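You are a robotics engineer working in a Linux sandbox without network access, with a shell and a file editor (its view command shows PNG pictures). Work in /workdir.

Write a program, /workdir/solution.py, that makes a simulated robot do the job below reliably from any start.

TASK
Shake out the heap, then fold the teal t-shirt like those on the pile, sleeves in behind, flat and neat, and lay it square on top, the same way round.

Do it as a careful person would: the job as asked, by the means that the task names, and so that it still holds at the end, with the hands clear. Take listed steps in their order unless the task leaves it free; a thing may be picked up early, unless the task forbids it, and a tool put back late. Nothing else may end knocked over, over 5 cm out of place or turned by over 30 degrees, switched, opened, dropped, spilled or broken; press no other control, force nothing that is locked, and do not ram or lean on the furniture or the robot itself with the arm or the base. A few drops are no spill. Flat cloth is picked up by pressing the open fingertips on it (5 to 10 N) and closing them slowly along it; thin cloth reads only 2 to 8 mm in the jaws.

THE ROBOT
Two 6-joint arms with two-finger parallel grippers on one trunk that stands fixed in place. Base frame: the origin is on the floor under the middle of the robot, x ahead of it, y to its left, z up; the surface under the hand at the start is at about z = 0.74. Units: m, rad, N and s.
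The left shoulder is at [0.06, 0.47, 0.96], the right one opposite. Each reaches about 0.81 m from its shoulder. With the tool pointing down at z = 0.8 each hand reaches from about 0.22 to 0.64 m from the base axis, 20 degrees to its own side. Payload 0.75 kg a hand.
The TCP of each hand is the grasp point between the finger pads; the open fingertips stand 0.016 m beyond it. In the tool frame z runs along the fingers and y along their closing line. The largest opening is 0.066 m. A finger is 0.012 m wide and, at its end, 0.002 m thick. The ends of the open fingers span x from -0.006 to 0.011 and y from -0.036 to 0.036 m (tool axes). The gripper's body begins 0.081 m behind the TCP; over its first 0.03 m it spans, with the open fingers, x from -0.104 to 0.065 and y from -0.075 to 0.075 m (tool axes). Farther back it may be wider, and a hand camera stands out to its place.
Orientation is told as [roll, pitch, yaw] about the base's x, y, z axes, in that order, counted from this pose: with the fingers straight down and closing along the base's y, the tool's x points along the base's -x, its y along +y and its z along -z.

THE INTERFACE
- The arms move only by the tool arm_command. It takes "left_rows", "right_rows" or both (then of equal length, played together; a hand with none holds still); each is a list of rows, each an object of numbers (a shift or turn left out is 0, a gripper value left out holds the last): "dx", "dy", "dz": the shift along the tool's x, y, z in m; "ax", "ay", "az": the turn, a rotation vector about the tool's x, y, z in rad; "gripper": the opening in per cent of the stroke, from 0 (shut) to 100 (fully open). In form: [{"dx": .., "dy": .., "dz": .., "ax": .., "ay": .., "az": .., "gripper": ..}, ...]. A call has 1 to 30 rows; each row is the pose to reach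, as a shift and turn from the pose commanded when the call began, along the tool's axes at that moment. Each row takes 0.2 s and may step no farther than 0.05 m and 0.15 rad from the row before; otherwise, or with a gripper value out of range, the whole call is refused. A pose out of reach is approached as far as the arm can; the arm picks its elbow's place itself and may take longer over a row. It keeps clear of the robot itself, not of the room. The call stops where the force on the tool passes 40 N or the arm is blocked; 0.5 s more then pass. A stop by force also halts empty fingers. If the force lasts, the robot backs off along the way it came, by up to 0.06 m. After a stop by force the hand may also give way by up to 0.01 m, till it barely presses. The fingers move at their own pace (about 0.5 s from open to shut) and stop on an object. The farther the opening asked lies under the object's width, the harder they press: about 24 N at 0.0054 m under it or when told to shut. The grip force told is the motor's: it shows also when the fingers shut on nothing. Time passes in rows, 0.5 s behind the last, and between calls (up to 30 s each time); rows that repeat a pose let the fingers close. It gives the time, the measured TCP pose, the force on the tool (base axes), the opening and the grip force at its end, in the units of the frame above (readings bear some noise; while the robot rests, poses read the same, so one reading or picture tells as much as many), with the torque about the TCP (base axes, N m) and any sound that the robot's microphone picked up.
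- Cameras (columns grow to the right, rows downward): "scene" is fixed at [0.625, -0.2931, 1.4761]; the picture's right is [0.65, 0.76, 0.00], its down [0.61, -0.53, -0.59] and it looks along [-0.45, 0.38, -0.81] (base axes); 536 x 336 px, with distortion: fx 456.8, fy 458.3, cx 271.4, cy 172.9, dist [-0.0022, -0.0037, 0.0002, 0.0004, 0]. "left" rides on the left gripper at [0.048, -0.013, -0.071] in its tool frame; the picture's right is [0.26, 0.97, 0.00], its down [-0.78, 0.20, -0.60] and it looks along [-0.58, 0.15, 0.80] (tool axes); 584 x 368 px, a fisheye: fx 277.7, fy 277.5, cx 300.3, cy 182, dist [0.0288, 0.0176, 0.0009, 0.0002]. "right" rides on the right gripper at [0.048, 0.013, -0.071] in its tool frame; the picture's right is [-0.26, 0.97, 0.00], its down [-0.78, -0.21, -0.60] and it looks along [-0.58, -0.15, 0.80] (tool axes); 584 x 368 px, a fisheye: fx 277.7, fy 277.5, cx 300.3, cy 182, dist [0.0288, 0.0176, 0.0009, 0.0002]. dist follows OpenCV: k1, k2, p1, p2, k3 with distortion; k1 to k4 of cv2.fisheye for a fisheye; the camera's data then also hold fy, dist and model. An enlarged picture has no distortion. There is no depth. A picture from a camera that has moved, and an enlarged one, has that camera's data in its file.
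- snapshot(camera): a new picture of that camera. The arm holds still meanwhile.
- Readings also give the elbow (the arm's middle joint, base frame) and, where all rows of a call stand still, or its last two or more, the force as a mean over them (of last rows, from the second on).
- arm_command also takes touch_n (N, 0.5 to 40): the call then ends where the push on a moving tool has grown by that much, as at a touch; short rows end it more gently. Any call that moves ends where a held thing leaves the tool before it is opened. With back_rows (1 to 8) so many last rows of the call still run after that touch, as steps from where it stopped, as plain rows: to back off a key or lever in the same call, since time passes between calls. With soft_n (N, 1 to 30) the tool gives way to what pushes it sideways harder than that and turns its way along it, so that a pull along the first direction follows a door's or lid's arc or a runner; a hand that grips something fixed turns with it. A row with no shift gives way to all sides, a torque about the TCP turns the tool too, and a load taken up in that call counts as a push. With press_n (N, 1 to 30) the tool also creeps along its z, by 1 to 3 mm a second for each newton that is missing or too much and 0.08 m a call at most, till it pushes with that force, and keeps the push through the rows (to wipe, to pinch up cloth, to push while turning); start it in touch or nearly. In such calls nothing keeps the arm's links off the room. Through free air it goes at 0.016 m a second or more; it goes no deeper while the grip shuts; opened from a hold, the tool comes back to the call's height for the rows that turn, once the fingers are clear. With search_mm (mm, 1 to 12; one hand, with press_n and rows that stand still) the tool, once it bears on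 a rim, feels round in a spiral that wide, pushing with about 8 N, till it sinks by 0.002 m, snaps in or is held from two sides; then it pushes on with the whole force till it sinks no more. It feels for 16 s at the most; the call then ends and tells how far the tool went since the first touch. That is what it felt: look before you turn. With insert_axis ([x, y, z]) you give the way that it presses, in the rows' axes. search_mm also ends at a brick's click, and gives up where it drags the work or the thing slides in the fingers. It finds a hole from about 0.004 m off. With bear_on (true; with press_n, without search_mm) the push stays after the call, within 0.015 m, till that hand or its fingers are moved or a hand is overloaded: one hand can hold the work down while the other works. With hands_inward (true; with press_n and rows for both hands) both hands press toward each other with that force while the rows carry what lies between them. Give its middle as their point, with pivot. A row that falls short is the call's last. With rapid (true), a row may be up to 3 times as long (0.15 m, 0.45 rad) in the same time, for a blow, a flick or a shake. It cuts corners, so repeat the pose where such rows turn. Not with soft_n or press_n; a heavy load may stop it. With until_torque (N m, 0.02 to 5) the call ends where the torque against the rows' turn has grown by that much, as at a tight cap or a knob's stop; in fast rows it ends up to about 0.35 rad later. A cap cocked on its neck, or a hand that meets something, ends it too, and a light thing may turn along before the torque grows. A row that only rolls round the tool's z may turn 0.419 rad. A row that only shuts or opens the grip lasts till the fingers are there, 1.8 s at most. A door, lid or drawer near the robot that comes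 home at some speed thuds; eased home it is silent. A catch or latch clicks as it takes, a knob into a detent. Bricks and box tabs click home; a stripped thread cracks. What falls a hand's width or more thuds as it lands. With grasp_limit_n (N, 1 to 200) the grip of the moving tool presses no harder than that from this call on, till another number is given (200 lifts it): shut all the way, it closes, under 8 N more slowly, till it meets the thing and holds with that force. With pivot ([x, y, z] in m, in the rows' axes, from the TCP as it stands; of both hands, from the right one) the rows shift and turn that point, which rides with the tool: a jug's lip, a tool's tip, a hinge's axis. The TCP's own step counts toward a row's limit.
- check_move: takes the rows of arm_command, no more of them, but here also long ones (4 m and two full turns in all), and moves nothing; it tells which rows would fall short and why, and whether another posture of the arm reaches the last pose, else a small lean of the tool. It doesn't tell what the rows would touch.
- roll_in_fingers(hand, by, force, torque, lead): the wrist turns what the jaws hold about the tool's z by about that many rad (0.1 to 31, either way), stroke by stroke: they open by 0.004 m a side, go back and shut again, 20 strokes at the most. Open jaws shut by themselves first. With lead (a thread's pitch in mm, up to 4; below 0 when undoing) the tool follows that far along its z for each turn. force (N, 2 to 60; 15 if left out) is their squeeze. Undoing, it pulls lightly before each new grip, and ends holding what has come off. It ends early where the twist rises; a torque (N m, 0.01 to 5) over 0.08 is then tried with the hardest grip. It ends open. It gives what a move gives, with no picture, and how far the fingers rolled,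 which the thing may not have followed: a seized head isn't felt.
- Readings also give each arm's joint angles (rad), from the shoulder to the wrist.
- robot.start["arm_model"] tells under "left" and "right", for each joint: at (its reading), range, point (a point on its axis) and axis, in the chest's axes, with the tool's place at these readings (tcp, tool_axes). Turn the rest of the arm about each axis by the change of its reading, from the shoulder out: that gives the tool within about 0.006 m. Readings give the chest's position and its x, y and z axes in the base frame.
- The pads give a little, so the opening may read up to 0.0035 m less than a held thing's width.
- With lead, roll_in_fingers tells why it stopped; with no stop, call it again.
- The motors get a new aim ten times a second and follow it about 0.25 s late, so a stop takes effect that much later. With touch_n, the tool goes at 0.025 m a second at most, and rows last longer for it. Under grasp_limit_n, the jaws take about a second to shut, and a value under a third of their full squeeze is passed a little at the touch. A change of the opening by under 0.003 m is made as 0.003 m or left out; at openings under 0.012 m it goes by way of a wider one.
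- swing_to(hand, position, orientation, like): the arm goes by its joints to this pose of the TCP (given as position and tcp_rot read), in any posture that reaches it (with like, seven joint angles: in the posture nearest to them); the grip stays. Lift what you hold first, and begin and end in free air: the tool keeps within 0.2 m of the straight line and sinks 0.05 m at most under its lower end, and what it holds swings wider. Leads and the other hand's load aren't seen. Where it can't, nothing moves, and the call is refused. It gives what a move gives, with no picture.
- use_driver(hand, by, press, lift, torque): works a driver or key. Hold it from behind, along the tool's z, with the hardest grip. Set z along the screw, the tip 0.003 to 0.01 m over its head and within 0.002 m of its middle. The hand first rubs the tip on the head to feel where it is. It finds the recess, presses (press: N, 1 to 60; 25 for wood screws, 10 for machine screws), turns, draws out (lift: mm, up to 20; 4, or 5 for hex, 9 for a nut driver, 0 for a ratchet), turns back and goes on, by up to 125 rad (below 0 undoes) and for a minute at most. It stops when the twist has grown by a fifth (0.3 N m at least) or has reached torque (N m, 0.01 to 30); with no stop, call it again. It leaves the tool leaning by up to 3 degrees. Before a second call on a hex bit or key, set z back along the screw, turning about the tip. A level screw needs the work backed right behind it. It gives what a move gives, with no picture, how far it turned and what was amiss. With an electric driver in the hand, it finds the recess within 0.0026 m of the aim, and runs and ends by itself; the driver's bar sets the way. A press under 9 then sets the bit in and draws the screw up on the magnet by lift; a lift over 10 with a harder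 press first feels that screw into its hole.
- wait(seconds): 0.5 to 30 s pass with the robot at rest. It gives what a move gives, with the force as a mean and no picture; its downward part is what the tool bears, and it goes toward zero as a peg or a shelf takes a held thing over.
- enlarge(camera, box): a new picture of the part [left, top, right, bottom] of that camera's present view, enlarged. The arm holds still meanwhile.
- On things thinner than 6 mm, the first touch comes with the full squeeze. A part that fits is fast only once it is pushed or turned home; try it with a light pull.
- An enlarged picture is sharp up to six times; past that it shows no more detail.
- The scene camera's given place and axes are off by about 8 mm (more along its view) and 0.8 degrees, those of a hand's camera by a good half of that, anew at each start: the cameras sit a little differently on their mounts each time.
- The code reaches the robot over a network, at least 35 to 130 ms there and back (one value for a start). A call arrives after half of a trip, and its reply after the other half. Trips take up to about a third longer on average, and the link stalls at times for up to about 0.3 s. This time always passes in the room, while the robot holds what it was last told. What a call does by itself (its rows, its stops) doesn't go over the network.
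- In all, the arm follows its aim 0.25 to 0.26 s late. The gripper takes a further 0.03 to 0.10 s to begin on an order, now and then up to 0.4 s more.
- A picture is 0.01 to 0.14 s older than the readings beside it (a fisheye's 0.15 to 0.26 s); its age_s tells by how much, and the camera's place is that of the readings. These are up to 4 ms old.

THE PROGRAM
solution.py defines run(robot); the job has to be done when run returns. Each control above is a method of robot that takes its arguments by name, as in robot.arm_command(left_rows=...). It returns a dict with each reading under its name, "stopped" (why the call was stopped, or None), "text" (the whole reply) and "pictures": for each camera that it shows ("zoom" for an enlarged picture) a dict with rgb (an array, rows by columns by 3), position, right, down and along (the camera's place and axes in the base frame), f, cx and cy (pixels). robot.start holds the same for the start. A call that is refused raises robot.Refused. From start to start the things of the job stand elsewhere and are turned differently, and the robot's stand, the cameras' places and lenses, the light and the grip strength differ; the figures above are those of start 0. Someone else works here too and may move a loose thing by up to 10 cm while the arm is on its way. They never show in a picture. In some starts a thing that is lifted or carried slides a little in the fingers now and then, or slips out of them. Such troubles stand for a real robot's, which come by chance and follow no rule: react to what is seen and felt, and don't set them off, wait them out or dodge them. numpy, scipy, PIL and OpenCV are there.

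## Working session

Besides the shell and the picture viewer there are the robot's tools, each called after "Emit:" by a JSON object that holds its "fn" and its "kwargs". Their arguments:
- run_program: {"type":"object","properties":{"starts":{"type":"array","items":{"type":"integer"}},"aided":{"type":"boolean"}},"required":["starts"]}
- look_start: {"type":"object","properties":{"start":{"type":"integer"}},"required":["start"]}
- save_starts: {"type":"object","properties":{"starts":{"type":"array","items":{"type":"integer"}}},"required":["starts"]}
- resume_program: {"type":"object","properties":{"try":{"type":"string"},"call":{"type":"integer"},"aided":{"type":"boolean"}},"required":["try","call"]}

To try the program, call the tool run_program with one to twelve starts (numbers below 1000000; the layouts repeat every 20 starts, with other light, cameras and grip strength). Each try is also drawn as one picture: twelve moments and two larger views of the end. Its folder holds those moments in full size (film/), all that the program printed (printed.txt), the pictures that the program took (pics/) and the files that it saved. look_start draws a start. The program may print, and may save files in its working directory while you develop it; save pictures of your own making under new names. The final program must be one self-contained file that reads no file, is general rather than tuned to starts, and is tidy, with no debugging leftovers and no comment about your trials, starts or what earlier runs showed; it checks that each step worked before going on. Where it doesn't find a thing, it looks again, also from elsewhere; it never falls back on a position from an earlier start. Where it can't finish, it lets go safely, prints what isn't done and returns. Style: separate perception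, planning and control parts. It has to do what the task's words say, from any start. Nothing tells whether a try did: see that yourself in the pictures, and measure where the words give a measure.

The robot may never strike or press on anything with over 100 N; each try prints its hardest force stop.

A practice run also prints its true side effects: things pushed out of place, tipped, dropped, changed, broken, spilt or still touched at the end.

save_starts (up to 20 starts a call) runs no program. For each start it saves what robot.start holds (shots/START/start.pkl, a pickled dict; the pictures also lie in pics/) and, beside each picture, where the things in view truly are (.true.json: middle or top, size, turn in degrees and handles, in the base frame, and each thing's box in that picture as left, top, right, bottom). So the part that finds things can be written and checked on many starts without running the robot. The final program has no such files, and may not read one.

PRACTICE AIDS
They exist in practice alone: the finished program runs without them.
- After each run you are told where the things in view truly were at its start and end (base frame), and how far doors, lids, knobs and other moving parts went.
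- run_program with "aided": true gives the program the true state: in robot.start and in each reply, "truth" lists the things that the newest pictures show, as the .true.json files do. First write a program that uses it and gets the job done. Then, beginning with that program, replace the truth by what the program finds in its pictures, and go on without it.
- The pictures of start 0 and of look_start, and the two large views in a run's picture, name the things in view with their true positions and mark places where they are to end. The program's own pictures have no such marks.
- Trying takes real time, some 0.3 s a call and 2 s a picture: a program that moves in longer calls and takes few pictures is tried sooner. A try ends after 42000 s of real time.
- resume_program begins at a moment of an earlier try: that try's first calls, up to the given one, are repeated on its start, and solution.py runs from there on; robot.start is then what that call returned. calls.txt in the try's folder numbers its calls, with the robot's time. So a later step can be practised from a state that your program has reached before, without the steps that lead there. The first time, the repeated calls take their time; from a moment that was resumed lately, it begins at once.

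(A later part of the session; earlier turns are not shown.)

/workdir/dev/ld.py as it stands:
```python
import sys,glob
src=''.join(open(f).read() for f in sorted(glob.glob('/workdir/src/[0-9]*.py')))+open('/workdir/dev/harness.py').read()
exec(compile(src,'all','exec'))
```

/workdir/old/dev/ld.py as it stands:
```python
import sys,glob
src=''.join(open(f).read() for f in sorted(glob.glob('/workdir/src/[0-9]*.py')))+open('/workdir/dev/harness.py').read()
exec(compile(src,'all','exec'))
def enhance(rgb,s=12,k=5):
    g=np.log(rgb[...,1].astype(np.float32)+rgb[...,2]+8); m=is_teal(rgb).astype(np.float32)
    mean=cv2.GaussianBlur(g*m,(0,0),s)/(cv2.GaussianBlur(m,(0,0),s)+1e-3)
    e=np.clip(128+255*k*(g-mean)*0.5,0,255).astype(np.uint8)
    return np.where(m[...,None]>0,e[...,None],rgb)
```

Emit:
{"fn": "run_program", "kwargs": {"starts": [36,37,38,39,40,41,42,43,44,45,46,47], "aided": true}}

```text
start 36: the program crashed; ended at 359 s after 247 calls; force stops 0; side effects: none; picture: runs/051_start36/film.png
truly, at the start (base frame, m): teal t-shirt middle [0.455, -0.054, 0.771], its own corners (two of the hem, then the upper outer ends) [[0.464, -0.014, 0.741], [0.483, -0.064, 0.742], [0.467, -0.174, 0.741], [0.399, -0.017, 0.741]], the middle of its top edge [0.455, -0.078, 0.783], 20% lying open; folded teal t-shirt middle [0.426, 0.275, 0.771], turned -112.0 degrees; folded teal t-shirt middle [0.435, 0.279, 0.75], turned -114.0 degrees
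truly, at the end (base frame, m): teal t-shirt middle [0.489, -0.022, 0.757], its own corners (two of the hem, then the upper outer ends) [[0.565, -0.006, 0.758], [0.549, -0.049, 0.753], [0.535, -0.061, 0.755], [0.456, 0.05, 0.741]], the middle of its top edge [0.599, 0.012, 0.75], 27% lying open
Traceback (most recent call last):
  File "solution.py", line 2028, in run
    try: _run(r)
         ~~~~^^^
  File "solution.py", line 1888, in run
    faults = job.do()
  File "solution.py", line 1876, in do
    faults = self.attempt(slack, slack == self.SLACKS[-1])
  File "solution.py", line 1974, in g
    o=f(self,*a,**k)
  File "solution.py", line 1863, in attempt
    return self.stack(packet).faults(self.eyes.pile, slack + 0.005, stacked=True)
           ~~~~~~~~~~^^^^^^^^
  File "solution.py", line 1841, in stack
    carry = self.clamp(self.bring_pile_in_reach(packet))
                       ~~~~~~~~~~~~~~~~~~~~~~~~^^^^^^^^
  File "solution.py", line 1810, in bring_pile_in_reach
    packet = self.eyes.look_at_packet(packet.axes[0])
  File "solution.py", line 1493, in look_at_packet
    return Packet(*self.look(0.02), collar_way, 0.02)
                   ~~~~~~~~~^^^^^^
  File "solution.py", line 1482, in look
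    views, cloth = self.close_up(views, rough.outline, height, self.pile)
                   ~~~~~~~~~~~~~^^^^^^^^^^^^^^^^^^^^^^^^^^^^^^^^^^^^^^^^^
  File "solution.py", line 1975, in g
    if after: after(self,o,*a,**k)
              ~~~~~^^^^^^^^^^^^^^^
  File "solution.py", line 1995, in _closeup
    save_state()
    ~~~~~~~~~~^^
  File "solution.py", line 1982, in save_state
    pickle.dump({'arms':{h:{k:v for k,v in a.__dict__.items() if k!='linkage'} for h,a in j.body.arms.items()},'clear':j.eyes.clear,'pile':j.eyes.pile and j.eyes.pile.__dict__,
    ~~~~~~~~~~~^^^^^^^^^^^^^^^^^^^^^^^^^^^^^^^^^^^^^^^^^^^^^^^^^^^^^^^^^^^^^^^^^^^^^^^^^^^^^^^^^^^^^^^^^^^^^^^^^^^^^^^^^^^^^^^^^^^^^^^^^^^^^^^^^^^^^^^^^^^^^^^^^^^^^^^^^^^^^^^^^
_pickle.PicklingError: Can't pickle <class '<run_path>.Block'>: import of module '<run_path>' failed

start 37: the program crashed; ended at 404 s after 295 calls; force stops 0; side effects: tee pile was pushed out of place; picture: runs/051_start37/film.png
truly, at the start (base frame, m): teal t-shirt middle [0.464, -0.061, 0.772], its own corners (two of the hem, then the upper outer ends) [[0.376, -0.068, 0.742], [0.449, -0.056, 0.741], [0.509, -0.159, 0.741], [0.405, 0.015, 0.741]], the middle of its top edge [0.551, -0.084, 0.742], 21% lying open; folded teal t-shirt middle [0.476, 0.297, 0.771], turned -99.0 degrees; folded teal t-shirt middle [0.486, 0.294, 0.75], turned -101.0 degrees
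truly, at the end (base frame, m): teal t-shirt middle [0.47, -0.07, 0.754], its own corners (two of the hem, then the upper outer ends) [[0.554, -0.084, 0.747], [0.519, -0.154, 0.751], [0.494, -0.144, 0.757], [0.435, -0.059, 0.746]], the middle of its top edge [0.584, -0.056, 0.742], 29% lying open
Traceback (most recent call last):
  File "solution.py", line 2028, in run
    try: _run(r)
         ~~~~^^^
  File "solution.py", line 1888, in run
    faults = job.do()
  File "solution.py", line 1876, in do
    faults = self.attempt(slack, slack == self.SLACKS[-1])
  File "solution.py", line 1974, in g
    o=f(self,*a,**k)
  File "solution.py", line 1863, in attempt
    return self.stack(packet).faults(self.eyes.pile, slack + 0.005, stacked=True)
           ~~~~~~~~~~^^^^^^^^
  File "solution.py", line 1841, in stack
    carry = self.clamp(self.bring_pile_in_reach(packet))
                       ~~~~~~~~~~~~~~~~~~~~~~~~^^^^^^^^
  File "solution.py", line 1810, in bring_pile_in_reach
    packet = self.eyes.look_at_packet(packet.axes[0])
  File "solution.py", line 1493, in look_at_packet
    return Packet(*self.look(0.02), collar_way, 0.02)
                   ~~~~~~~~~^^^^^^
  File "solution.py", line 1482, in look
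    views, cloth = self.close_up(views, rough.outline, height, self.pile)
                   ~~~~~~~~~~~~~^^^^^^^^^^^^^^^^^^^^^^^^^^^^^^^^^^^^^^^^^
  File "solution.py", line 1975, in g
    if after: after(self,o,*a,**k)
              ~~~~~^^^^^^^^^^^^^^^
  File "solution.py", line 1995, in _closeup
    save_state()
    ~~~~~~~~~~^^
  File "solution.py", line 1982, in save_state
    pickle.dump({'arms':{h:{k:v for k,v in a.__dict__.items() if k!='linkage'} for h,a in j.body.arms.items()},'clear':j.eyes.clear,'pile':j.eyes.pile and j.eyes.pile.__dict__,
    ~~~~~~~~~~~^^^^^^^^^^^^^^^^^^^^^^^^^^^^^^^^^^^^^^^^^^^^^^^^^^^^^^^^^^^^^^^^^^^^^^^^^^^^^^^^^^^^^^^^^^^^^^^^^^^^^^^^^^^^^^^^^^^^^^^^^^^^^^^^^^^^^^^^^^^^^^^^^^^^^^^^^^^^^^^^^
_pickle.PicklingError: Can't pickle <class '<run_path>.Block'>: import of module '<run_path>' failed

start 38: the program crashed; ended at 406 s after 277 calls; force stops 0; side effects: none; picture: runs/051_start38/film.png
truly, at the start (base frame, m): teal t-shirt middle [0.455, -0.054, 0.771], its own corners (two of the hem, then the upper outer ends) [[0.464, -0.014, 0.741], [0.483, -0.064, 0.742], [0.467, -0.174, 0.741], [0.399, -0.017, 0.741]], the middle of its top edge [0.455, -0.078, 0.783], 20% lying open; folded teal t-shirt middle [0.454, 0.284, 0.771], turned -65.0 degrees; folded teal t-shirt middle [0.461, 0.29, 0.75], turned -68.0 degrees
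truly, at the end (base frame, m): teal t-shirt middle [0.482, -0.041, 0.756], its own corners (two of the hem, then the upper outer ends) [[0.554, -0.019, 0.748], [0.551, -0.122, 0.743], [0.484, -0.029, 0.749], [0.445, 0.007, 0.755]], the middle of its top edge [0.582, -0.019, 0.745], 27% lying open
Traceback (most recent call last):
  File "solution.py", line 2028, in run
    try: _run(r)
         ~~~~^^^
  File "solution.py", line 1888, in run
    faults = job.do()
  File "solution.py", line 1876, in do
    faults = self.attempt(slack, slack == self.SLACKS[-1])
  File "solution.py", line 1974, in g
    o=f(self,*a,**k)
  File "solution.py", line 1863, in attempt
    return self.stack(packet).faults(self.eyes.pile, slack + 0.005, stacked=True)
           ~~~~~~~~~~^^^^^^^^
  File "solution.py", line 1841, in stack
    carry = self.clamp(self.bring_pile_in_reach(packet))
                       ~~~~~~~~~~~~~~~~~~~~~~~~^^^^^^^^
  File "solution.py", line 1810, in bring_pile_in_reach
    packet = self.eyes.look_at_packet(packet.axes[0])
  File "solution.py", line 1493, in look_at_packet
    return Packet(*self.look(0.02), collar_way, 0.02)
                   ~~~~~~~~~^^^^^^
  File "solution.py", line 1482, in look
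    views, cloth = self.close_up(views, rough.outline, height, self.pile)
                   ~~~~~~~~~~~~~^^^^^^^^^^^^^^^^^^^^^^^^^^^^^^^^^^^^^^^^^
  File "solution.py", line 1975, in g
    if after: after(self,o,*a,**k)
              ~~~~~^^^^^^^^^^^^^^^
  File "solution.py", line 1995, in _closeup
    save_state()
    ~~~~~~~~~~^^
  File "solution.py", line 1982, in save_state
    pickle.dump({'arms':{h:{k:v for k,v in a.__dict__.items() if k!='linkage'} for h,a in j.body.arms.items()},'clear':j.eyes.clear,'pile':j.eyes.pile and j.eyes.pile.__dict__,
    ~~~~~~~~~~~^^^^^^^^^^^^^^^^^^^^^^^^^^^^^^^^^^^^^^^^^^^^^^^^^^^^^^^^^^^^^^^^^^^^^^^^^^^^^^^^^^^^^^^^^^^^^^^^^^^^^^^^^^^^^^^^^^^^^^^^^^^^^^^^^^^^^^^^^^^^^^^^^^^^^^^^^^^^^^^^^
_pickle.PicklingError: Can't pickle <class '<run_path>.Block'>: import of module '<run_path>' failed

start 39: the program crashed; ended at 502 s after 336 calls; force stops 0; side effects: tee pile was pushed out of place; picture: runs/051_start39/film.png
truly, at the start (base frame, m): teal t-shirt middle [0.455, -0.054, 0.771], its own corners (two of the hem, then the upper outer ends) [[0.464, -0.014, 0.741], [0.483, -0.064, 0.742], [0.467, -0.174, 0.741], [0.399, -0.017, 0.741]], the middle of its top edge [0.455, -0.078, 0.783], 20% lying open; folded teal t-shirt middle [0.475, 0.303, 0.771], turned -90.0 degrees; folded teal t-shirt middle [0.486, 0.306, 0.75], turned -92.0 degrees
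truly, at the end (base frame, m): teal t-shirt middle [0.514, -0.04, 0.754], its own corners (two of the hem, then the upper outer ends) [[0.593, -0.024, 0.75], [0.575, -0.063, 0.746], [0.548, -0.065, 0.757], [0.512, -0.037, 0.754]], the middle of its top edge [0.619, 0.001, 0.755], 29% lying open
Traceback (most recent call last):
  File "solution.py", line 2028, in run
    try: _run(r)
         ~~~~^^^
  File "solution.py", line 1888, in run
    faults = job.do()
  File "solution.py", line 1876, in do
    faults = self.attempt(slack, slack == self.SLACKS[-1])
  File "solution.py", line 1974, in g
    o=f(self,*a,**k)
  File "solution.py", line 1863, in attempt
    return self.stack(packet).faults(self.eyes.pile, slack + 0.005, stacked=True)
           ~~~~~~~~~~^^^^^^^^
  File "solution.py", line 1841, in stack
    carry = self.clamp(self.bring_pile_in_reach(packet))
                       ~~~~~~~~~~~~~~~~~~~~~~~~^^^^^^^^
  File "solution.py", line 1810, in bring_pile_in_reach
    packet = self.eyes.look_at_packet(packet.axes[0])
  File "solution.py", line 1493, in look_at_packet
    return Packet(*self.look(0.02), collar_way, 0.02)
                   ~~~~~~~~~^^^^^^
  File "solution.py", line 1482, in look
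    views, cloth = self.close_up(views, rough.outline, height, self.pile)
                   ~~~~~~~~~~~~~^^^^^^^^^^^^^^^^^^^^^^^^^^^^^^^^^^^^^^^^^
  File "solution.py", line 1975, in g
    if after: after(self,o,*a,**k)
              ~~~~~^^^^^^^^^^^^^^^
  File "solution.py", line 1995, in _closeup
    save_state()
    ~~~~~~~~~~^^
  File "solution.py", line 1982, in save_state
    pickle.dump({'arms':{h:{k:v for k,v in a.__dict__.items() if k!='linkage'} for h,a in j.body.arms.items()},'clear':j.eyes.clear,'pile':j.eyes.pile and j.eyes.pile.__dict__,
    ~~~~~~~~~~~^^^^^^^^^^^^^^^^^^^^^^^^^^^^^^^^^^^^^^^^^^^^^^^^^^^^^^^^^^^^^^^^^^^^^^^^^^^^^^^^^^^^^^^^^^^^^^^^^^^^^^^^^^^^^^^^^^^^^^^^^^^^^^^^^^^^^^^^^^^^^^^^^^^^^^^^^^^^^^^^^
_pickle.PicklingError: Can't pickle <class '<run_path>.Block'>: import of module '<run_path>' failed

start 40: the program crashed; ended at 349 s after 250 calls; force stops 0; side effects: tee pile was pushed out of place; picture: runs/051_start40/film.png
truly, at the start (base frame, m): teal t-shirt middle [0.455, -0.054, 0.771], its own corners (two of the hem, then the upper outer ends) [[0.464, -0.014, 0.741], [0.483, -0.064, 0.742], [0.467, -0.174, 0.741], [0.399, -0.017, 0.741]], the middle of its top edge [0.455, -0.078, 0.783], 20% lying open; folded teal t-shirt middle [0.411, 0.292, 0.771], turned -75.0 degrees; folded teal t-shirt middle [0.421, 0.305, 0.75], turned -78.0 degrees
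truly, at the end (base frame, m): teal t-shirt middle [0.508, -0.038, 0.756], its own corners (two of the hem, then the upper outer ends) [[0.582, -0.029, 0.754], [0.536, -0.116, 0.753], [0.523, -0.024, 0.749], [0.488, 0.018, 0.755]], the middle of its top edge [0.616, 0.022, 0.745], 30% lying open
Traceback (most recent call last):
  File "solution.py", line 2028, in run
    try: _run(r)
         ~~~~^^^
  File "solution.py", line 1888, in run
    faults = job.do()
  File "solution.py", line 1876, in do
    faults = self.attempt(slack, slack == self.SLACKS[-1])
  File "solution.py", line 1974, in g
    o=f(self,*a,**k)
  File "solution.py", line 1863, in attempt
    return self.stack(packet).faults(self.eyes.pile, slack + 0.005, stacked=True)
           ~~~~~~~~~~^^^^^^^^
  File "solution.py", line 1841, in stack
    carry = self.clamp(self.bring_pile_in_reach(packet))
                       ~~~~~~~~~~~~~~~~~~~~~~~~^^^^^^^^
  File "solution.py", line 1810, in bring_pile_in_reach
    packet = self.eyes.look_at_packet(packet.axes[0])
  File "solution.py", line 1493, in look_at_packet
    return Packet(*self.look(0.02), collar_way, 0.02)
                   ~~~~~~~~~^^^^^^
  File "solution.py", line 1482, in look
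    views, cloth = self.close_up(views, rough.outline, height, self.pile)
                   ~~~~~~~~~~~~~^^^^^^^^^^^^^^^^^^^^^^^^^^^^^^^^^^^^^^^^^
  File "solution.py", line 1975, in g
    if after: after(self,o,*a,**k)
              ~~~~~^^^^^^^^^^^^^^^
  File "solution.py", line 1995, in _closeup
    save_state()
    ~~~~~~~~~~^^
  File "solution.py", line 1982, in save_state
    pickle.dump({'arms':{h:{k:v for k,v in a.__dict__.items() if k!='linkage'} for h,a in j.body.arms.items()},'clear':j.eyes.clear,'pile':j.eyes.pile and j.eyes.pile.__dict__,
    ~~~~~~~~~~~^^^^^^^^^^^^^^^^^^^^^^^^^^^^^^^^^^^^^^^^^^^^^^^^^^^^^^^^^^^^^^^^^^^^^^^^^^^^^^^^^^^^^^^^^^^^^^^^^^^^^^^^^^^^^^^^^^^^^^^^^^^^^^^^^^^^^^^^^^^^^^^^^^^^^^^^^^^^^^^^^
_pickle.PicklingError: Can't pickle <class '<run_path>.Block'>: import of module '<run_path>' failed

start 41: the program crashed; ended at 406 s after 273 calls; force stops 0; side effects: tee pile was pushed out of place; picture: runs/051_start41/film.png
truly, at the start (base frame, m): teal t-shirt middle [0.463, -0.061, 0.772], its own corners (two of the hem, then the upper outer ends) [[0.376, -0.068, 0.742], [0.449, -0.056, 0.741], [0.509, -0.159, 0.741], [0.405, 0.015, 0.741]], the middle of its top edge [0.551, -0.084, 0.742], 21% lying open; folded teal t-shirt middle [0.454, 0.253, 0.771], turned -82.0 degrees; folded teal t-shirt middle [0.465, 0.264, 0.75], turned -84.0 degrees
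truly, at the end (base frame, m): teal t-shirt middle [0.525, -0.079, 0.757], its own corners (two of the hem, then the upper outer ends) [[0.548, -0.009, 0.758], [0.573, -0.18, 0.742], [0.548, -0.059, 0.746], [0.507, -0.041, 0.763]], the middle of its top edge [0.572, -0.065, 0.769], 25% lying open
Traceback (most recent call last):
  File "solution.py", line 2028, in run
    try: _run(r)
         ~~~~^^^
  File "solution.py", line 1888, in run
    faults = job.do()
  File "solution.py", line 1876, in do
    faults = self.attempt(slack, slack == self.SLACKS[-1])
  File "solution.py", line 1974, in g
    o=f(self,*a,**k)
  File "solution.py", line 1863, in attempt
    return self.stack(packet).faults(self.eyes.pile, slack + 0.005, stacked=True)
           ~~~~~~~~~~^^^^^^^^
  File "solution.py", line 1841, in stack
    carry = self.clamp(self.bring_pile_in_reach(packet))
                       ~~~~~~~~~~~~~~~~~~~~~~~~^^^^^^^^
  File "solution.py", line 1810, in bring_pile_in_reach
    packet = self.eyes.look_at_packet(packet.axes[0])
  File "solution.py", line 1493, in look_at_packet
    return Packet(*self.look(0.02), collar_way, 0.02)
                   ~~~~~~~~~^^^^^^
  File "solution.py", line 1482, in look
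    views, cloth = self.close_up(views, rough.outline, height, self.pile)
                   ~~~~~~~~~~~~~^^^^^^^^^^^^^^^^^^^^^^^^^^^^^^^^^^^^^^^^^
  File "solution.py", line 1975, in g
    if after: after(self,o,*a,**k)
              ~~~~~^^^^^^^^^^^^^^^
  File "solution.py", line 1995, in _closeup
    save_state()
    ~~~~~~~~~~^^
  File "solution.py", line 1982, in save_state
    pickle.dump({'arms':{h:{k:v for k,v in a.__dict__.items() if k!='linkage'} for h,a in j.body.arms.items()},'clear':j.eyes.clear,'pile':j.eyes.pile and j.eyes.pile.__dict__,
    ~~~~~~~~~~~^^^^^^^^^^^^^^^^^^^^^^^^^^^^^^^^^^^^^^^^^^^^^^^^^^^^^^^^^^^^^^^^^^^^^^^^^^^^^^^^^^^^^^^^^^^^^^^^^^^^^^^^^^^^^^^^^^^^^^^^^^^^^^^^^^^^^^^^^^^^^^^^^^^^^^^^^^^^^^^^^
_pickle.PicklingError: Can't pickle <class '<run_path>.Block'>: import of module '<run_path>' failed

start 42: the program crashed; ended at 316 s after 236 calls; force stops 0; side effects: none; picture: runs/051_start42/film.png
truly, at the start (base frame, m): teal t-shirt middle [0.455, -0.054, 0.771], its own corners (two of the hem, then the upper outer ends) [[0.464, -0.014, 0.741], [0.483, -0.064, 0.742], [0.467, -0.174, 0.741], [0.399, -0.017, 0.741]], the middle of its top edge [0.455, -0.078, 0.783], 20% lying open; folded teal t-shirt middle [0.479, 0.263, 0.771], turned -107.0 degrees; folded teal t-shirt middle [0.489, 0.264, 0.75], turned -109.0 degrees
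truly, at the end (base frame, m): teal t-shirt middle [0.507, -0.034, 0.756], its own corners (two of the hem, then the upper outer ends) [[0.58, -0.011, 0.764], [0.58, -0.028, 0.747], [0.544, -0.048, 0.749], [0.49, 0.013, 0.767]], the middle of its top edge [0.596, 0.015, 0.745], 28% lying open
Traceback (most recent call last):
  File "solution.py", line 2028, in run
    try: _run(r)
         ~~~~^^^
  File "solution.py", line 1888, in run
    faults = job.do()
  File "solution.py", line 1876, in do
    faults = self.attempt(slack, slack == self.SLACKS[-1])
  File "solution.py", line 1974, in g
    o=f(self,*a,**k)
  File "solution.py", line 1863, in attempt
    return self.stack(packet).faults(self.eyes.pile, slack + 0.005, stacked=True)
           ~~~~~~~~~~^^^^^^^^
  File "solution.py", line 1841, in stack
    carry = self.clamp(self.bring_pile_in_reach(packet))
                       ~~~~~~~~~~~~~~~~~~~~~~~~^^^^^^^^
  File "solution.py", line 1810, in bring_pile_in_reach
    packet = self.eyes.look_at_packet(packet.axes[0])
  File "solution.py", line 1493, in look_at_packet
    return Packet(*self.look(0.02), collar_way, 0.02)
                   ~~~~~~~~~^^^^^^
  File "solution.py", line 1482, in look
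    views, cloth = self.close_up(views, rough.outline, height, self.pile)
                   ~~~~~~~~~~~~~^^^^^^^^^^^^^^^^^^^^^^^^^^^^^^^^^^^^^^^^^
  File "solution.py", line 1975, in g
    if after: after(self,o,*a,**k)
              ~~~~~^^^^^^^^^^^^^^^
  File "solution.py", line 1995, in _closeup
    save_state()
    ~~~~~~~~~~^^
  File "solution.py", line 1982, in save_state
    pickle.dump({'arms':{h:{k:v for k,v in a.__dict__.items() if k!='linkage'} for h,a in j.body.arms.items()},'clear':j.eyes.clear,'pile':j.eyes.pile and j.eyes.pile.__dict__,
    ~~~~~~~~~~~^^^^^^^^^^^^^^^^^^^^^^^^^^^^^^^^^^^^^^^^^^^^^^^^^^^^^^^^^^^^^^^^^^^^^^^^^^^^^^^^^^^^^^^^^^^^^^^^^^^^^^^^^^^^^^^^^^^^^^^^^^^^^^^^^^^^^^^^^^^^^^^^^^^^^^^^^^^^^^^^^
_pickle.PicklingError: Can't pickle <class '<run_path>.Block'>: import of module '<run_path>' failed

start 43: the program crashed; ended at 345 s after 251 calls; force stops 0; side effects: tee pile was pushed out of place; picture: runs/051_start43/film.png
truly, at the start (base frame, m): teal t-shirt middle [0.463, -0.061, 0.772], its own corners (two of the hem, then the upper outer ends) [[0.376, -0.068, 0.742], [0.449, -0.056, 0.741], [0.509, -0.159, 0.741], [0.405, 0.015, 0.741]], the middle of its top edge [0.551, -0.084, 0.742], 21% lying open; folded teal t-shirt middle [0.475, 0.243, 0.771], turned -65.0 degrees; folded teal t-shirt middle [0.482, 0.249, 0.75], turned -68.0 degrees
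truly, at the end (base frame, m): teal t-shirt middle [0.518, -0.038, 0.753], its own corners (two of the hem, then the upper outer ends) [[0.587, -0.025, 0.75], [0.564, -0.11, 0.753], [0.565, -0.027, 0.757], [0.493, -0.007, 0.749]], the middle of its top edge [0.643, -0.014, 0.742], 31% lying open
Traceback (most recent call last):
  File "solution.py", line 2028, in run
    try: _run(r)
         ~~~~^^^
  File "solution.py", line 1888, in run
    faults = job.do()
  File "solution.py", line 1876, in do
    faults = self.attempt(slack, slack == self.SLACKS[-1])
  File "solution.py", line 1974, in g
    o=f(self,*a,**k)
  File "solution.py", line 1863, in attempt
    return self.stack(packet).faults(self.eyes.pile, slack + 0.005, stacked=True)
           ~~~~~~~~~~^^^^^^^^
  File "solution.py", line 1841, in stack
    carry = self.clamp(self.bring_pile_in_reach(packet))
                       ~~~~~~~~~~~~~~~~~~~~~~~~^^^^^^^^
  File "solution.py", line 1810, in bring_pile_in_reach
    packet = self.eyes.look_at_packet(packet.axes[0])
  File "solution.py", line 1493, in look_at_packet
    return Packet(*self.look(0.02), collar_way, 0.02)
                   ~~~~~~~~~^^^^^^
  File "solution.py", line 1482, in look
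    views, cloth = self.close_up(views, rough.outline, height, self.pile)
                   ~~~~~~~~~~~~~^^^^^^^^^^^^^^^^^^^^^^^^^^^^^^^^^^^^^^^^^
  File "solution.py", line 1975, in g
    if after: after(self,o,*a,**k)
              ~~~~~^^^^^^^^^^^^^^^
  File "solution.py", line 1995, in _closeup
    save_state()
    ~~~~~~~~~~^^
  File "solution.py", line 1982, in save_state
    pickle.dump({'arms':{h:{k:v for k,v in a.__dict__.items() if k!='linkage'} for h,a in j.body.arms.items()},'clear':j.eyes.clear,'pile':j.eyes.pile and j.eyes.pile.__dict__,
    ~~~~~~~~~~~^^^^^^^^^^^^^^^^^^^^^^^^^^^^^^^^^^^^^^^^^^^^^^^^^^^^^^^^^^^^^^^^^^^^^^^^^^^^^^^^^^^^^^^^^^^^^^^^^^^^^^^^^^^^^^^^^^^^^^^^^^^^^^^^^^^^^^^^^^^^^^^^^^^^^^^^^^^^^^^^^
_pickle.PicklingError: Can't pickle <class '<run_path>.Block'>: import of module '<run_path>' failed

start 44: the program crashed; ended at 514 s after 348 calls; force stops 0; side effects: none; picture: runs/051_start44/film.png
truly, at the start (base frame, m): teal t-shirt middle [0.455, -0.054, 0.771], its own corners (two of the hem, then the upper outer ends) [[0.464, -0.014, 0.741], [0.483, -0.064, 0.742], [0.467, -0.174, 0.741], [0.399, -0.017, 0.741]], the middle of its top edge [0.455, -0.078, 0.783], 20% lying open; folded teal t-shirt middle [0.432, 0.277, 0.771], turned -71.0 degrees; folded teal t-shirt middle [0.441, 0.287, 0.75], turned -74.0 degrees
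truly, at the end (base frame, m): teal t-shirt middle [0.493, -0.051, 0.757], its own corners (two of the hem, then the upper outer ends) [[0.564, -0.049, 0.748], [0.554, -0.139, 0.755], [0.515, -0.073, 0.755], [0.476, -0.03, 0.749]], the middle of its top edge [0.608, -0.022, 0.742], 28% lying open
Traceback (most recent call last):
  File "solution.py", line 2028, in run
    try: _run(r)
         ~~~~^^^
  File "solution.py", line 1888, in run
    faults = job.do()
  File "solution.py", line 1876, in do
    faults = self.attempt(slack, slack == self.SLACKS[-1])
  File "solution.py", line 1974, in g
    o=f(self,*a,**k)
  File "solution.py", line 1863, in attempt
    return self.stack(packet).faults(self.eyes.pile, slack + 0.005, stacked=True)
           ~~~~~~~~~~^^^^^^^^
  File "solution.py", line 1841, in stack
    carry = self.clamp(self.bring_pile_in_reach(packet))
                       ~~~~~~~~~~~~~~~~~~~~~~~~^^^^^^^^
  File "solution.py", line 1810, in bring_pile_in_reach
    packet = self.eyes.look_at_packet(packet.axes[0])
  File "solution.py", line 1493, in look_at_packet
    return Packet(*self.look(0.02), collar_way, 0.02)
                   ~~~~~~~~~^^^^^^
  File "solution.py", line 1482, in look
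    views, cloth = self.close_up(views, rough.outline, height, self.pile)
                   ~~~~~~~~~~~~~^^^^^^^^^^^^^^^^^^^^^^^^^^^^^^^^^^^^^^^^^
  File "solution.py", line 1975, in g
    if after: after(self,o,*a,**k)
              ~~~~~^^^^^^^^^^^^^^^
  File "solution.py", line 1995, in _closeup
    save_state()
    ~~~~~~~~~~^^
  File "solution.py", line 1982, in save_state
    pickle.dump({'arms':{h:{k:v for k,v in a.__dict__.items() if k!='linkage'} for h,a in j.body.arms.items()},'clear':j.eyes.clear,'pile':j.eyes.pile and j.eyes.pile.__dict__,
    ~~~~~~~~~~~^^^^^^^^^^^^^^^^^^^^^^^^^^^^^^^^^^^^^^^^^^^^^^^^^^^^^^^^^^^^^^^^^^^^^^^^^^^^^^^^^^^^^^^^^^^^^^^^^^^^^^^^^^^^^^^^^^^^^^^^^^^^^^^^^^^^^^^^^^^^^^^^^^^^^^^^^^^^^^^^^
_pickle.PicklingError: Can't pickle <class '<run_path>.Block'>: import of module '<run_path>' failed

start 45: the program crashed; ended at 309 s after 231 calls; force stops 0; side effects: tee pile was pushed out of place; picture: runs/051_start45/film.png
truly, at the start (base frame, m): teal t-shirt middle [0.475, -0.086, 0.771], its own corners (two of the hem, then the upper outer ends) [[0.466, -0.126, 0.741], [0.447, -0.076, 0.742], [0.463, 0.034, 0.741], [0.531, -0.123, 0.741]], the middle of its top edge [0.475, -0.062, 0.783], 20% lying open; folded teal t-shirt middle [0.475, 0.277, 0.771], turned -94.0 degrees; folded teal t-shirt middle [0.485, 0.276, 0.75], turned -97.0 degrees
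truly, at the end (base frame, m): teal t-shirt middle [0.52, -0.039, 0.757], its own corners (two of the hem, then the upper outer ends) [[0.589, 0.012, 0.75], [0.59, -0.062, 0.746], [0.549, -0.063, 0.761], [0.481, 0.05, 0.741]], the middle of its top edge [0.632, 0.003, 0.742], 29% lying open
Traceback (most recent call last):
  File "solution.py", line 2028, in run
    try: _run(r)
         ~~~~^^^
  File "solution.py", line 1888, in run
    faults = job.do()
  File "solution.py", line 1876, in do
    faults = self.attempt(slack, slack == self.SLACKS[-1])
  File "solution.py", line 1974, in g
    o=f(self,*a,**k)
  File "solution.py", line 1863, in attempt
    return self.stack(packet).faults(self.eyes.pile, slack + 0.005, stacked=True)
           ~~~~~~~~~~^^^^^^^^
  File "solution.py", line 1841, in stack
    carry = self.clamp(self.bring_pile_in_reach(packet))
                       ~~~~~~~~~~~~~~~~~~~~~~~~^^^^^^^^
  File "solution.py", line 1810, in bring_pile_in_reach
    packet = self.eyes.look_at_packet(packet.axes[0])
  File "solution.py", line 1493, in look_at_packet
    return Packet(*self.look(0.02), collar_way, 0.02)
                   ~~~~~~~~~^^^^^^
  File "solution.py", line 1482, in look
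    views, cloth = self.close_up(views, rough.outline, height, self.pile)
                   ~~~~~~~~~~~~~^^^^^^^^^^^^^^^^^^^^^^^^^^^^^^^^^^^^^^^^^
  File "solution.py", line 1975, in g
    if after: after(self,o,*a,**k)
              ~~~~~^^^^^^^^^^^^^^^
  File "solution.py", line 1995, in _closeup
    save_state()
    ~~~~~~~~~~^^
  File "solution.py", line 1982, in save_state
    pickle.dump({'arms':{h:{k:v for k,v in a.__dict__.items() if k!='linkage'} for h,a in j.body.arms.items()},'clear':j.eyes.clear,'pile':j.eyes.pile and j.eyes.pile.__dict__,
    ~~~~~~~~~~~^^^^^^^^^^^^^^^^^^^^^^^^^^^^^^^^^^^^^^^^^^^^^^^^^^^^^^^^^^^^^^^^^^^^^^^^^^^^^^^^^^^^^^^^^^^^^^^^^^^^^^^^^^^^^^^^^^^^^^^^^^^^^^^^^^^^^^^^^^^^^^^^^^^^^^^^^^^^^^^^^
_pickle.PicklingError: Can't pickle <class '<run_path>.Block'>: import of module '<run_path>' failed

start 46: the program crashed; ended at 338 s after 250 calls; force stops 0; side effects: tee pile was pushed out of place; picture: runs/051_start46/film.png
truly, at the start (base frame, m): teal t-shirt middle [0.455, -0.054, 0.771], its own corners (two of the hem, then the upper outer ends) [[0.464, -0.014, 0.741], [0.483, -0.064, 0.742], [0.467, -0.174, 0.741], [0.399, -0.017, 0.741]], the middle of its top edge [0.455, -0.078, 0.783], 20% lying open; folded teal t-shirt middle [0.469, 0.288, 0.771], turned -93.0 degrees; folded teal t-shirt middle [0.479, 0.288, 0.75], turned -96.0 degrees
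truly, at the end (base frame, m): teal t-shirt middle [0.506, -0.03, 0.755], its own corners (two of the hem, then the upper outer ends) [[0.589, 0.02, 0.756], [0.576, -0.061, 0.749], [0.509, -0.054, 0.748], [0.51, -0.011, 0.757]], the middle of its top edge [0.616, 0.003, 0.746], 30% lying open
Traceback (most recent call last):
  File "solution.py", line 2028, in run
    try: _run(r)
         ~~~~^^^
  File "solution.py", line 1888, in run
    faults = job.do()
  File "solution.py", line 1876, in do
    faults = self.attempt(slack, slack == self.SLACKS[-1])
  File "solution.py", line 1974, in g
    o=f(self,*a,**k)
  File "solution.py", line 1863, in attempt
    return self.stack(packet).faults(self.eyes.pile, slack + 0.005, stacked=True)
           ~~~~~~~~~~^^^^^^^^
  File "solution.py", line 1841, in stack
    carry = self.clamp(self.bring_pile_in_reach(packet))
                       ~~~~~~~~~~~~~~~~~~~~~~~~^^^^^^^^
  File "solution.py", line 1810, in bring_pile_in_reach
    packet = self.eyes.look_at_packet(packet.axes[0])
  File "solution.py", line 1493, in look_at_packet
    return Packet(*self.look(0.02), collar_way, 0.02)
                   ~~~~~~~~~^^^^^^
  File "solution.py", line 1482, in look
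    views, cloth = self.close_up(views, rough.outline, height, self.pile)
                   ~~~~~~~~~~~~~^^^^^^^^^^^^^^^^^^^^^^^^^^^^^^^^^^^^^^^^^
  File "solution.py", line 1975, in g
    if after: after(self,o,*a,**k)
              ~~~~~^^^^^^^^^^^^^^^
  File "solution.py", line 1995, in _closeup
    save_state()
    ~~~~~~~~~~^^
  File "solution.py", line 1982, in save_state
    pickle.dump({'arms':{h:{k:v for k,v in a.__dict__.items() if k!='linkage'} for h,a in j.body.arms.items()},'clear':j.eyes.clear,'pile':j.eyes.pile and j.eyes.pile.__dict__,
    ~~~~~~~~~~~^^^^^^^^^^^^^^^^^^^^^^^^^^^^^^^^^^^^^^^^^^^^^^^^^^^^^^^^^^^^^^^^^^^^^^^^^^^^^^^^^^^^^^^^^^^^^^^^^^^^^^^^^^^^^^^^^^^^^^^^^^^^^^^^^^^^^^^^^^^^^^^^^^^^^^^^^^^^^^^^^
_pickle.PicklingError: Can't pickle <class '<run_path>.Block'>: import of module '<run_path>' failed

start 47: the program ran to its end; ended at 366 s after 265 calls; force stops 0; side effects: none; picture: runs/051_start47/film.png
truly, at the start (base frame, m): teal t-shirt middle [0.463, -0.061, 0.772], its own corners (two of the hem, then the upper outer ends) [[0.376, -0.068, 0.742], [0.449, -0.056, 0.741], [0.509, -0.159, 0.741], [0.405, 0.015, 0.741]], the middle of its top edge [0.551, -0.084, 0.742], 21% lying open; folded teal t-shirt middle [0.422, 0.251, 0.771], turned -101.0 degrees; folded teal t-shirt middle [0.431, 0.249, 0.75], turned -103.0 degrees
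truly, at the end (base frame, m): teal t-shirt middle [0.404, 0.241, 0.797], its own corners (two of the hem, then the upper outer ends) [[0.473, 0.297, 0.795], [0.423, 0.137, 0.777], [0.395, 0.209, 0.793], [0.402, 0.283, 0.799]], the middle of its top edge [0.526, 0.205, 0.783], 33% lying open
Not done: folding the shirt neatly onto the pile (it is not of the pile's size; it does not lie square on the pile).
```

```bash
cd /workdir; cat > dev/sum.sh <<'E'
#!/bin/bash
cd /workdir; for d in runs/$1_start*; do echo -n "== ${d##*start} "; grep -E '# (LAY|HANG|TROUBLE|STRIP|PACKET|PUSH|END|OUT|FAULTS|ATTEMPT|TAKEOFF|clamped|CRASH)' $d/log.txt | sed 's/  # //; s/STRIP {.*}/STRIP/; s/<run_path>.Trouble: //' | awk -v all=$2 '{ if($1=="LAY") s=substr($2,1,1); else if($1=="HANG") s="H"; else if($1=="END") s=$1" "$2; else if($1=="PUSH") s="P"; else if ($1=="ATTEMPT") {s="A"; skip=0} else if($1=="PACKET") { if(skip&&!all) next; s="\n   "$0; skip=1} else { s=$0; if($1=="clamped") skip=0 }; printf "%s ", s} END{print ""}'; done
E
chmod +x dev/sum.sh; dev/sum.sh 051; python3 dev/fin.py 051
```

```text
== 36 A H H e s s h STRIP [0.164, 0.168, 0.136] 0.424 
   PACKET [0.497, -0.014, 13.829, 0.213, 0.18] fill 0.954 out 0.007 print 0.004 collar [0.549, 0.006] wmax 0.191 overhang 0.321 FAULTS [] P CRASH Traceback (most recent call last): 
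== 37 A H H e h s s h STRIP [0.167, 0.175, 0.152] 0.416 
   PACKET [0.478, -0.062, 1.365, 0.212, 0.196] fill 0.942 out 0.016 print 0.004 collar [0.677, 0.001] wmax 0.214 overhang 0.38 FAULTS ["it is not of the pile's size", 'a part of it sticks out'] P CRASH Traceback (most recent call last): 
== 38 A H H e s s h STRIP [0.173, 0.164, 0.158] 0.42 
   PACKET [0.488, -0.042, 13.997, 0.204, 0.184] fill 0.962 out 0.006 print 0.006 collar [0.839, 0.001] wmax 0.192 overhang 0.328 FAULTS [] P CRASH Traceback (most recent call last): 
== 39 A H H H e h H H e h s h STRIP [0.178, 0.181, 0.156] 0.418 
   PACKET [0.52, -0.037, 5.851, 0.21, 0.196] fill 0.949 out 0.004 print 0.005 collar [0.574, 0.029] wmax 0.203 overhang 0.359 FAULTS ['its front is off the middle'] P CRASH Traceback (most recent call last): 
== 40 A H H e s s h STRIP [0.173, 0.161, 0.154] 0.422 
   PACKET [0.522, -0.027, 19.242, 0.219, 0.19] fill 0.954 out 0.007 print 0.002 collar [0.632, 0.019] wmax 0.199 overhang 0.354 FAULTS ['its front is off the middle'] P CRASH Traceback (most recent call last): 
== 41 A H H e h s s h STRIP [0.183, 0.165, 0.171] 0.425 
   PACKET [0.537, -0.072, 15.551, 0.198, 0.195] fill 0.92 out 0.005 print 0.009 collar [0.312, 0.002] wmax 0.203 overhang 0.359 FAULTS ["it is not of the pile's size", 'it is not square', 'its collar does not show on top'] P CRASH Traceback (most recent call last): 
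== 42 A H s h s h STRIP [0.176, 0.163, 0.149] 0.421 
   PACKET [0.522, -0.035, 10.416, 0.21, 0.185] fill 0.953 out 0.016 print 0.005 collar [0.774, 0.03] wmax 0.202 overhang 0.328 FAULTS ['a part of it sticks out', 'its front is off the middle'] P CRASH Traceback (most recent call last): 
== 43 A H H e s s h STRIP [0.181, 0.17, 0.158] 0.424 
   PACKET [0.528, -0.038, 15.767, 0.227, 0.195] fill 0.953 out 0.006 print 0.007 collar [0.428, 0.006] wmax 0.204 overhang 0.298 FAULTS ["it is not of the pile's size"] P CRASH Traceback (most recent call last): 
== 44 A H H e H H e H H e h s s h STRIP [0.171, 0.161, 0.141] 0.425 
   PACKET [0.51, -0.038, 12.664, 0.216, 0.185] fill 0.946 out 0.011 print 0.018 collar [0.344, 0.002] wmax 0.204 overhang 0.343 FAULTS ['its collar does not show on top', 'its front is off the middle'] P CRASH Traceback (most recent call last): 
== 45 A H H e s h STRIP [0.171, 0.179, 0.16] 0.422 
   PACKET [0.527, -0.034, 10.3, 0.218, 0.193] fill 0.939 out 0.007 print 0.006 collar [0.539, 0.009] wmax 0.204 overhang 0.34 FAULTS ["it is not of the pile's size"] P CRASH Traceback (most recent call last): 
== 46 A H H e s s h STRIP [0.187, 0.19, 0.185] 0.426 
   PACKET [0.518, -0.032, 4.952, 0.216, 0.202] fill 0.948 out 0.007 print 0.001 collar [0.542, 0.016] wmax 0.213 overhang 0.343 FAULTS ["it is not of the pile's size"] P CRASH Traceback (most recent call last): 
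== 47 A H H e h s s h STRIP [0.184, 0.166, 0.174] 0.421 
   PACKET [0.523, -0.049, 9.044, 0.221, 0.204] fill 0.94 out 0.007 print 0.018 collar [0.516, 0.014] wmax 0.213 overhang 0.321 FAULTS ["it is not of the pile's size"] clamped True [0.0055, 0.0057] 
   PACKET [0.414, 0.238, -10.255, 0.233, 0.204] fill 0.939 out 0.008 print 0.01 collar [0.553, 0.015] wmax 0.215 overhang 0.027 FAULTS ["it is not of the pile's size", 'it does not lie square on the pile'] END 366.0 
```

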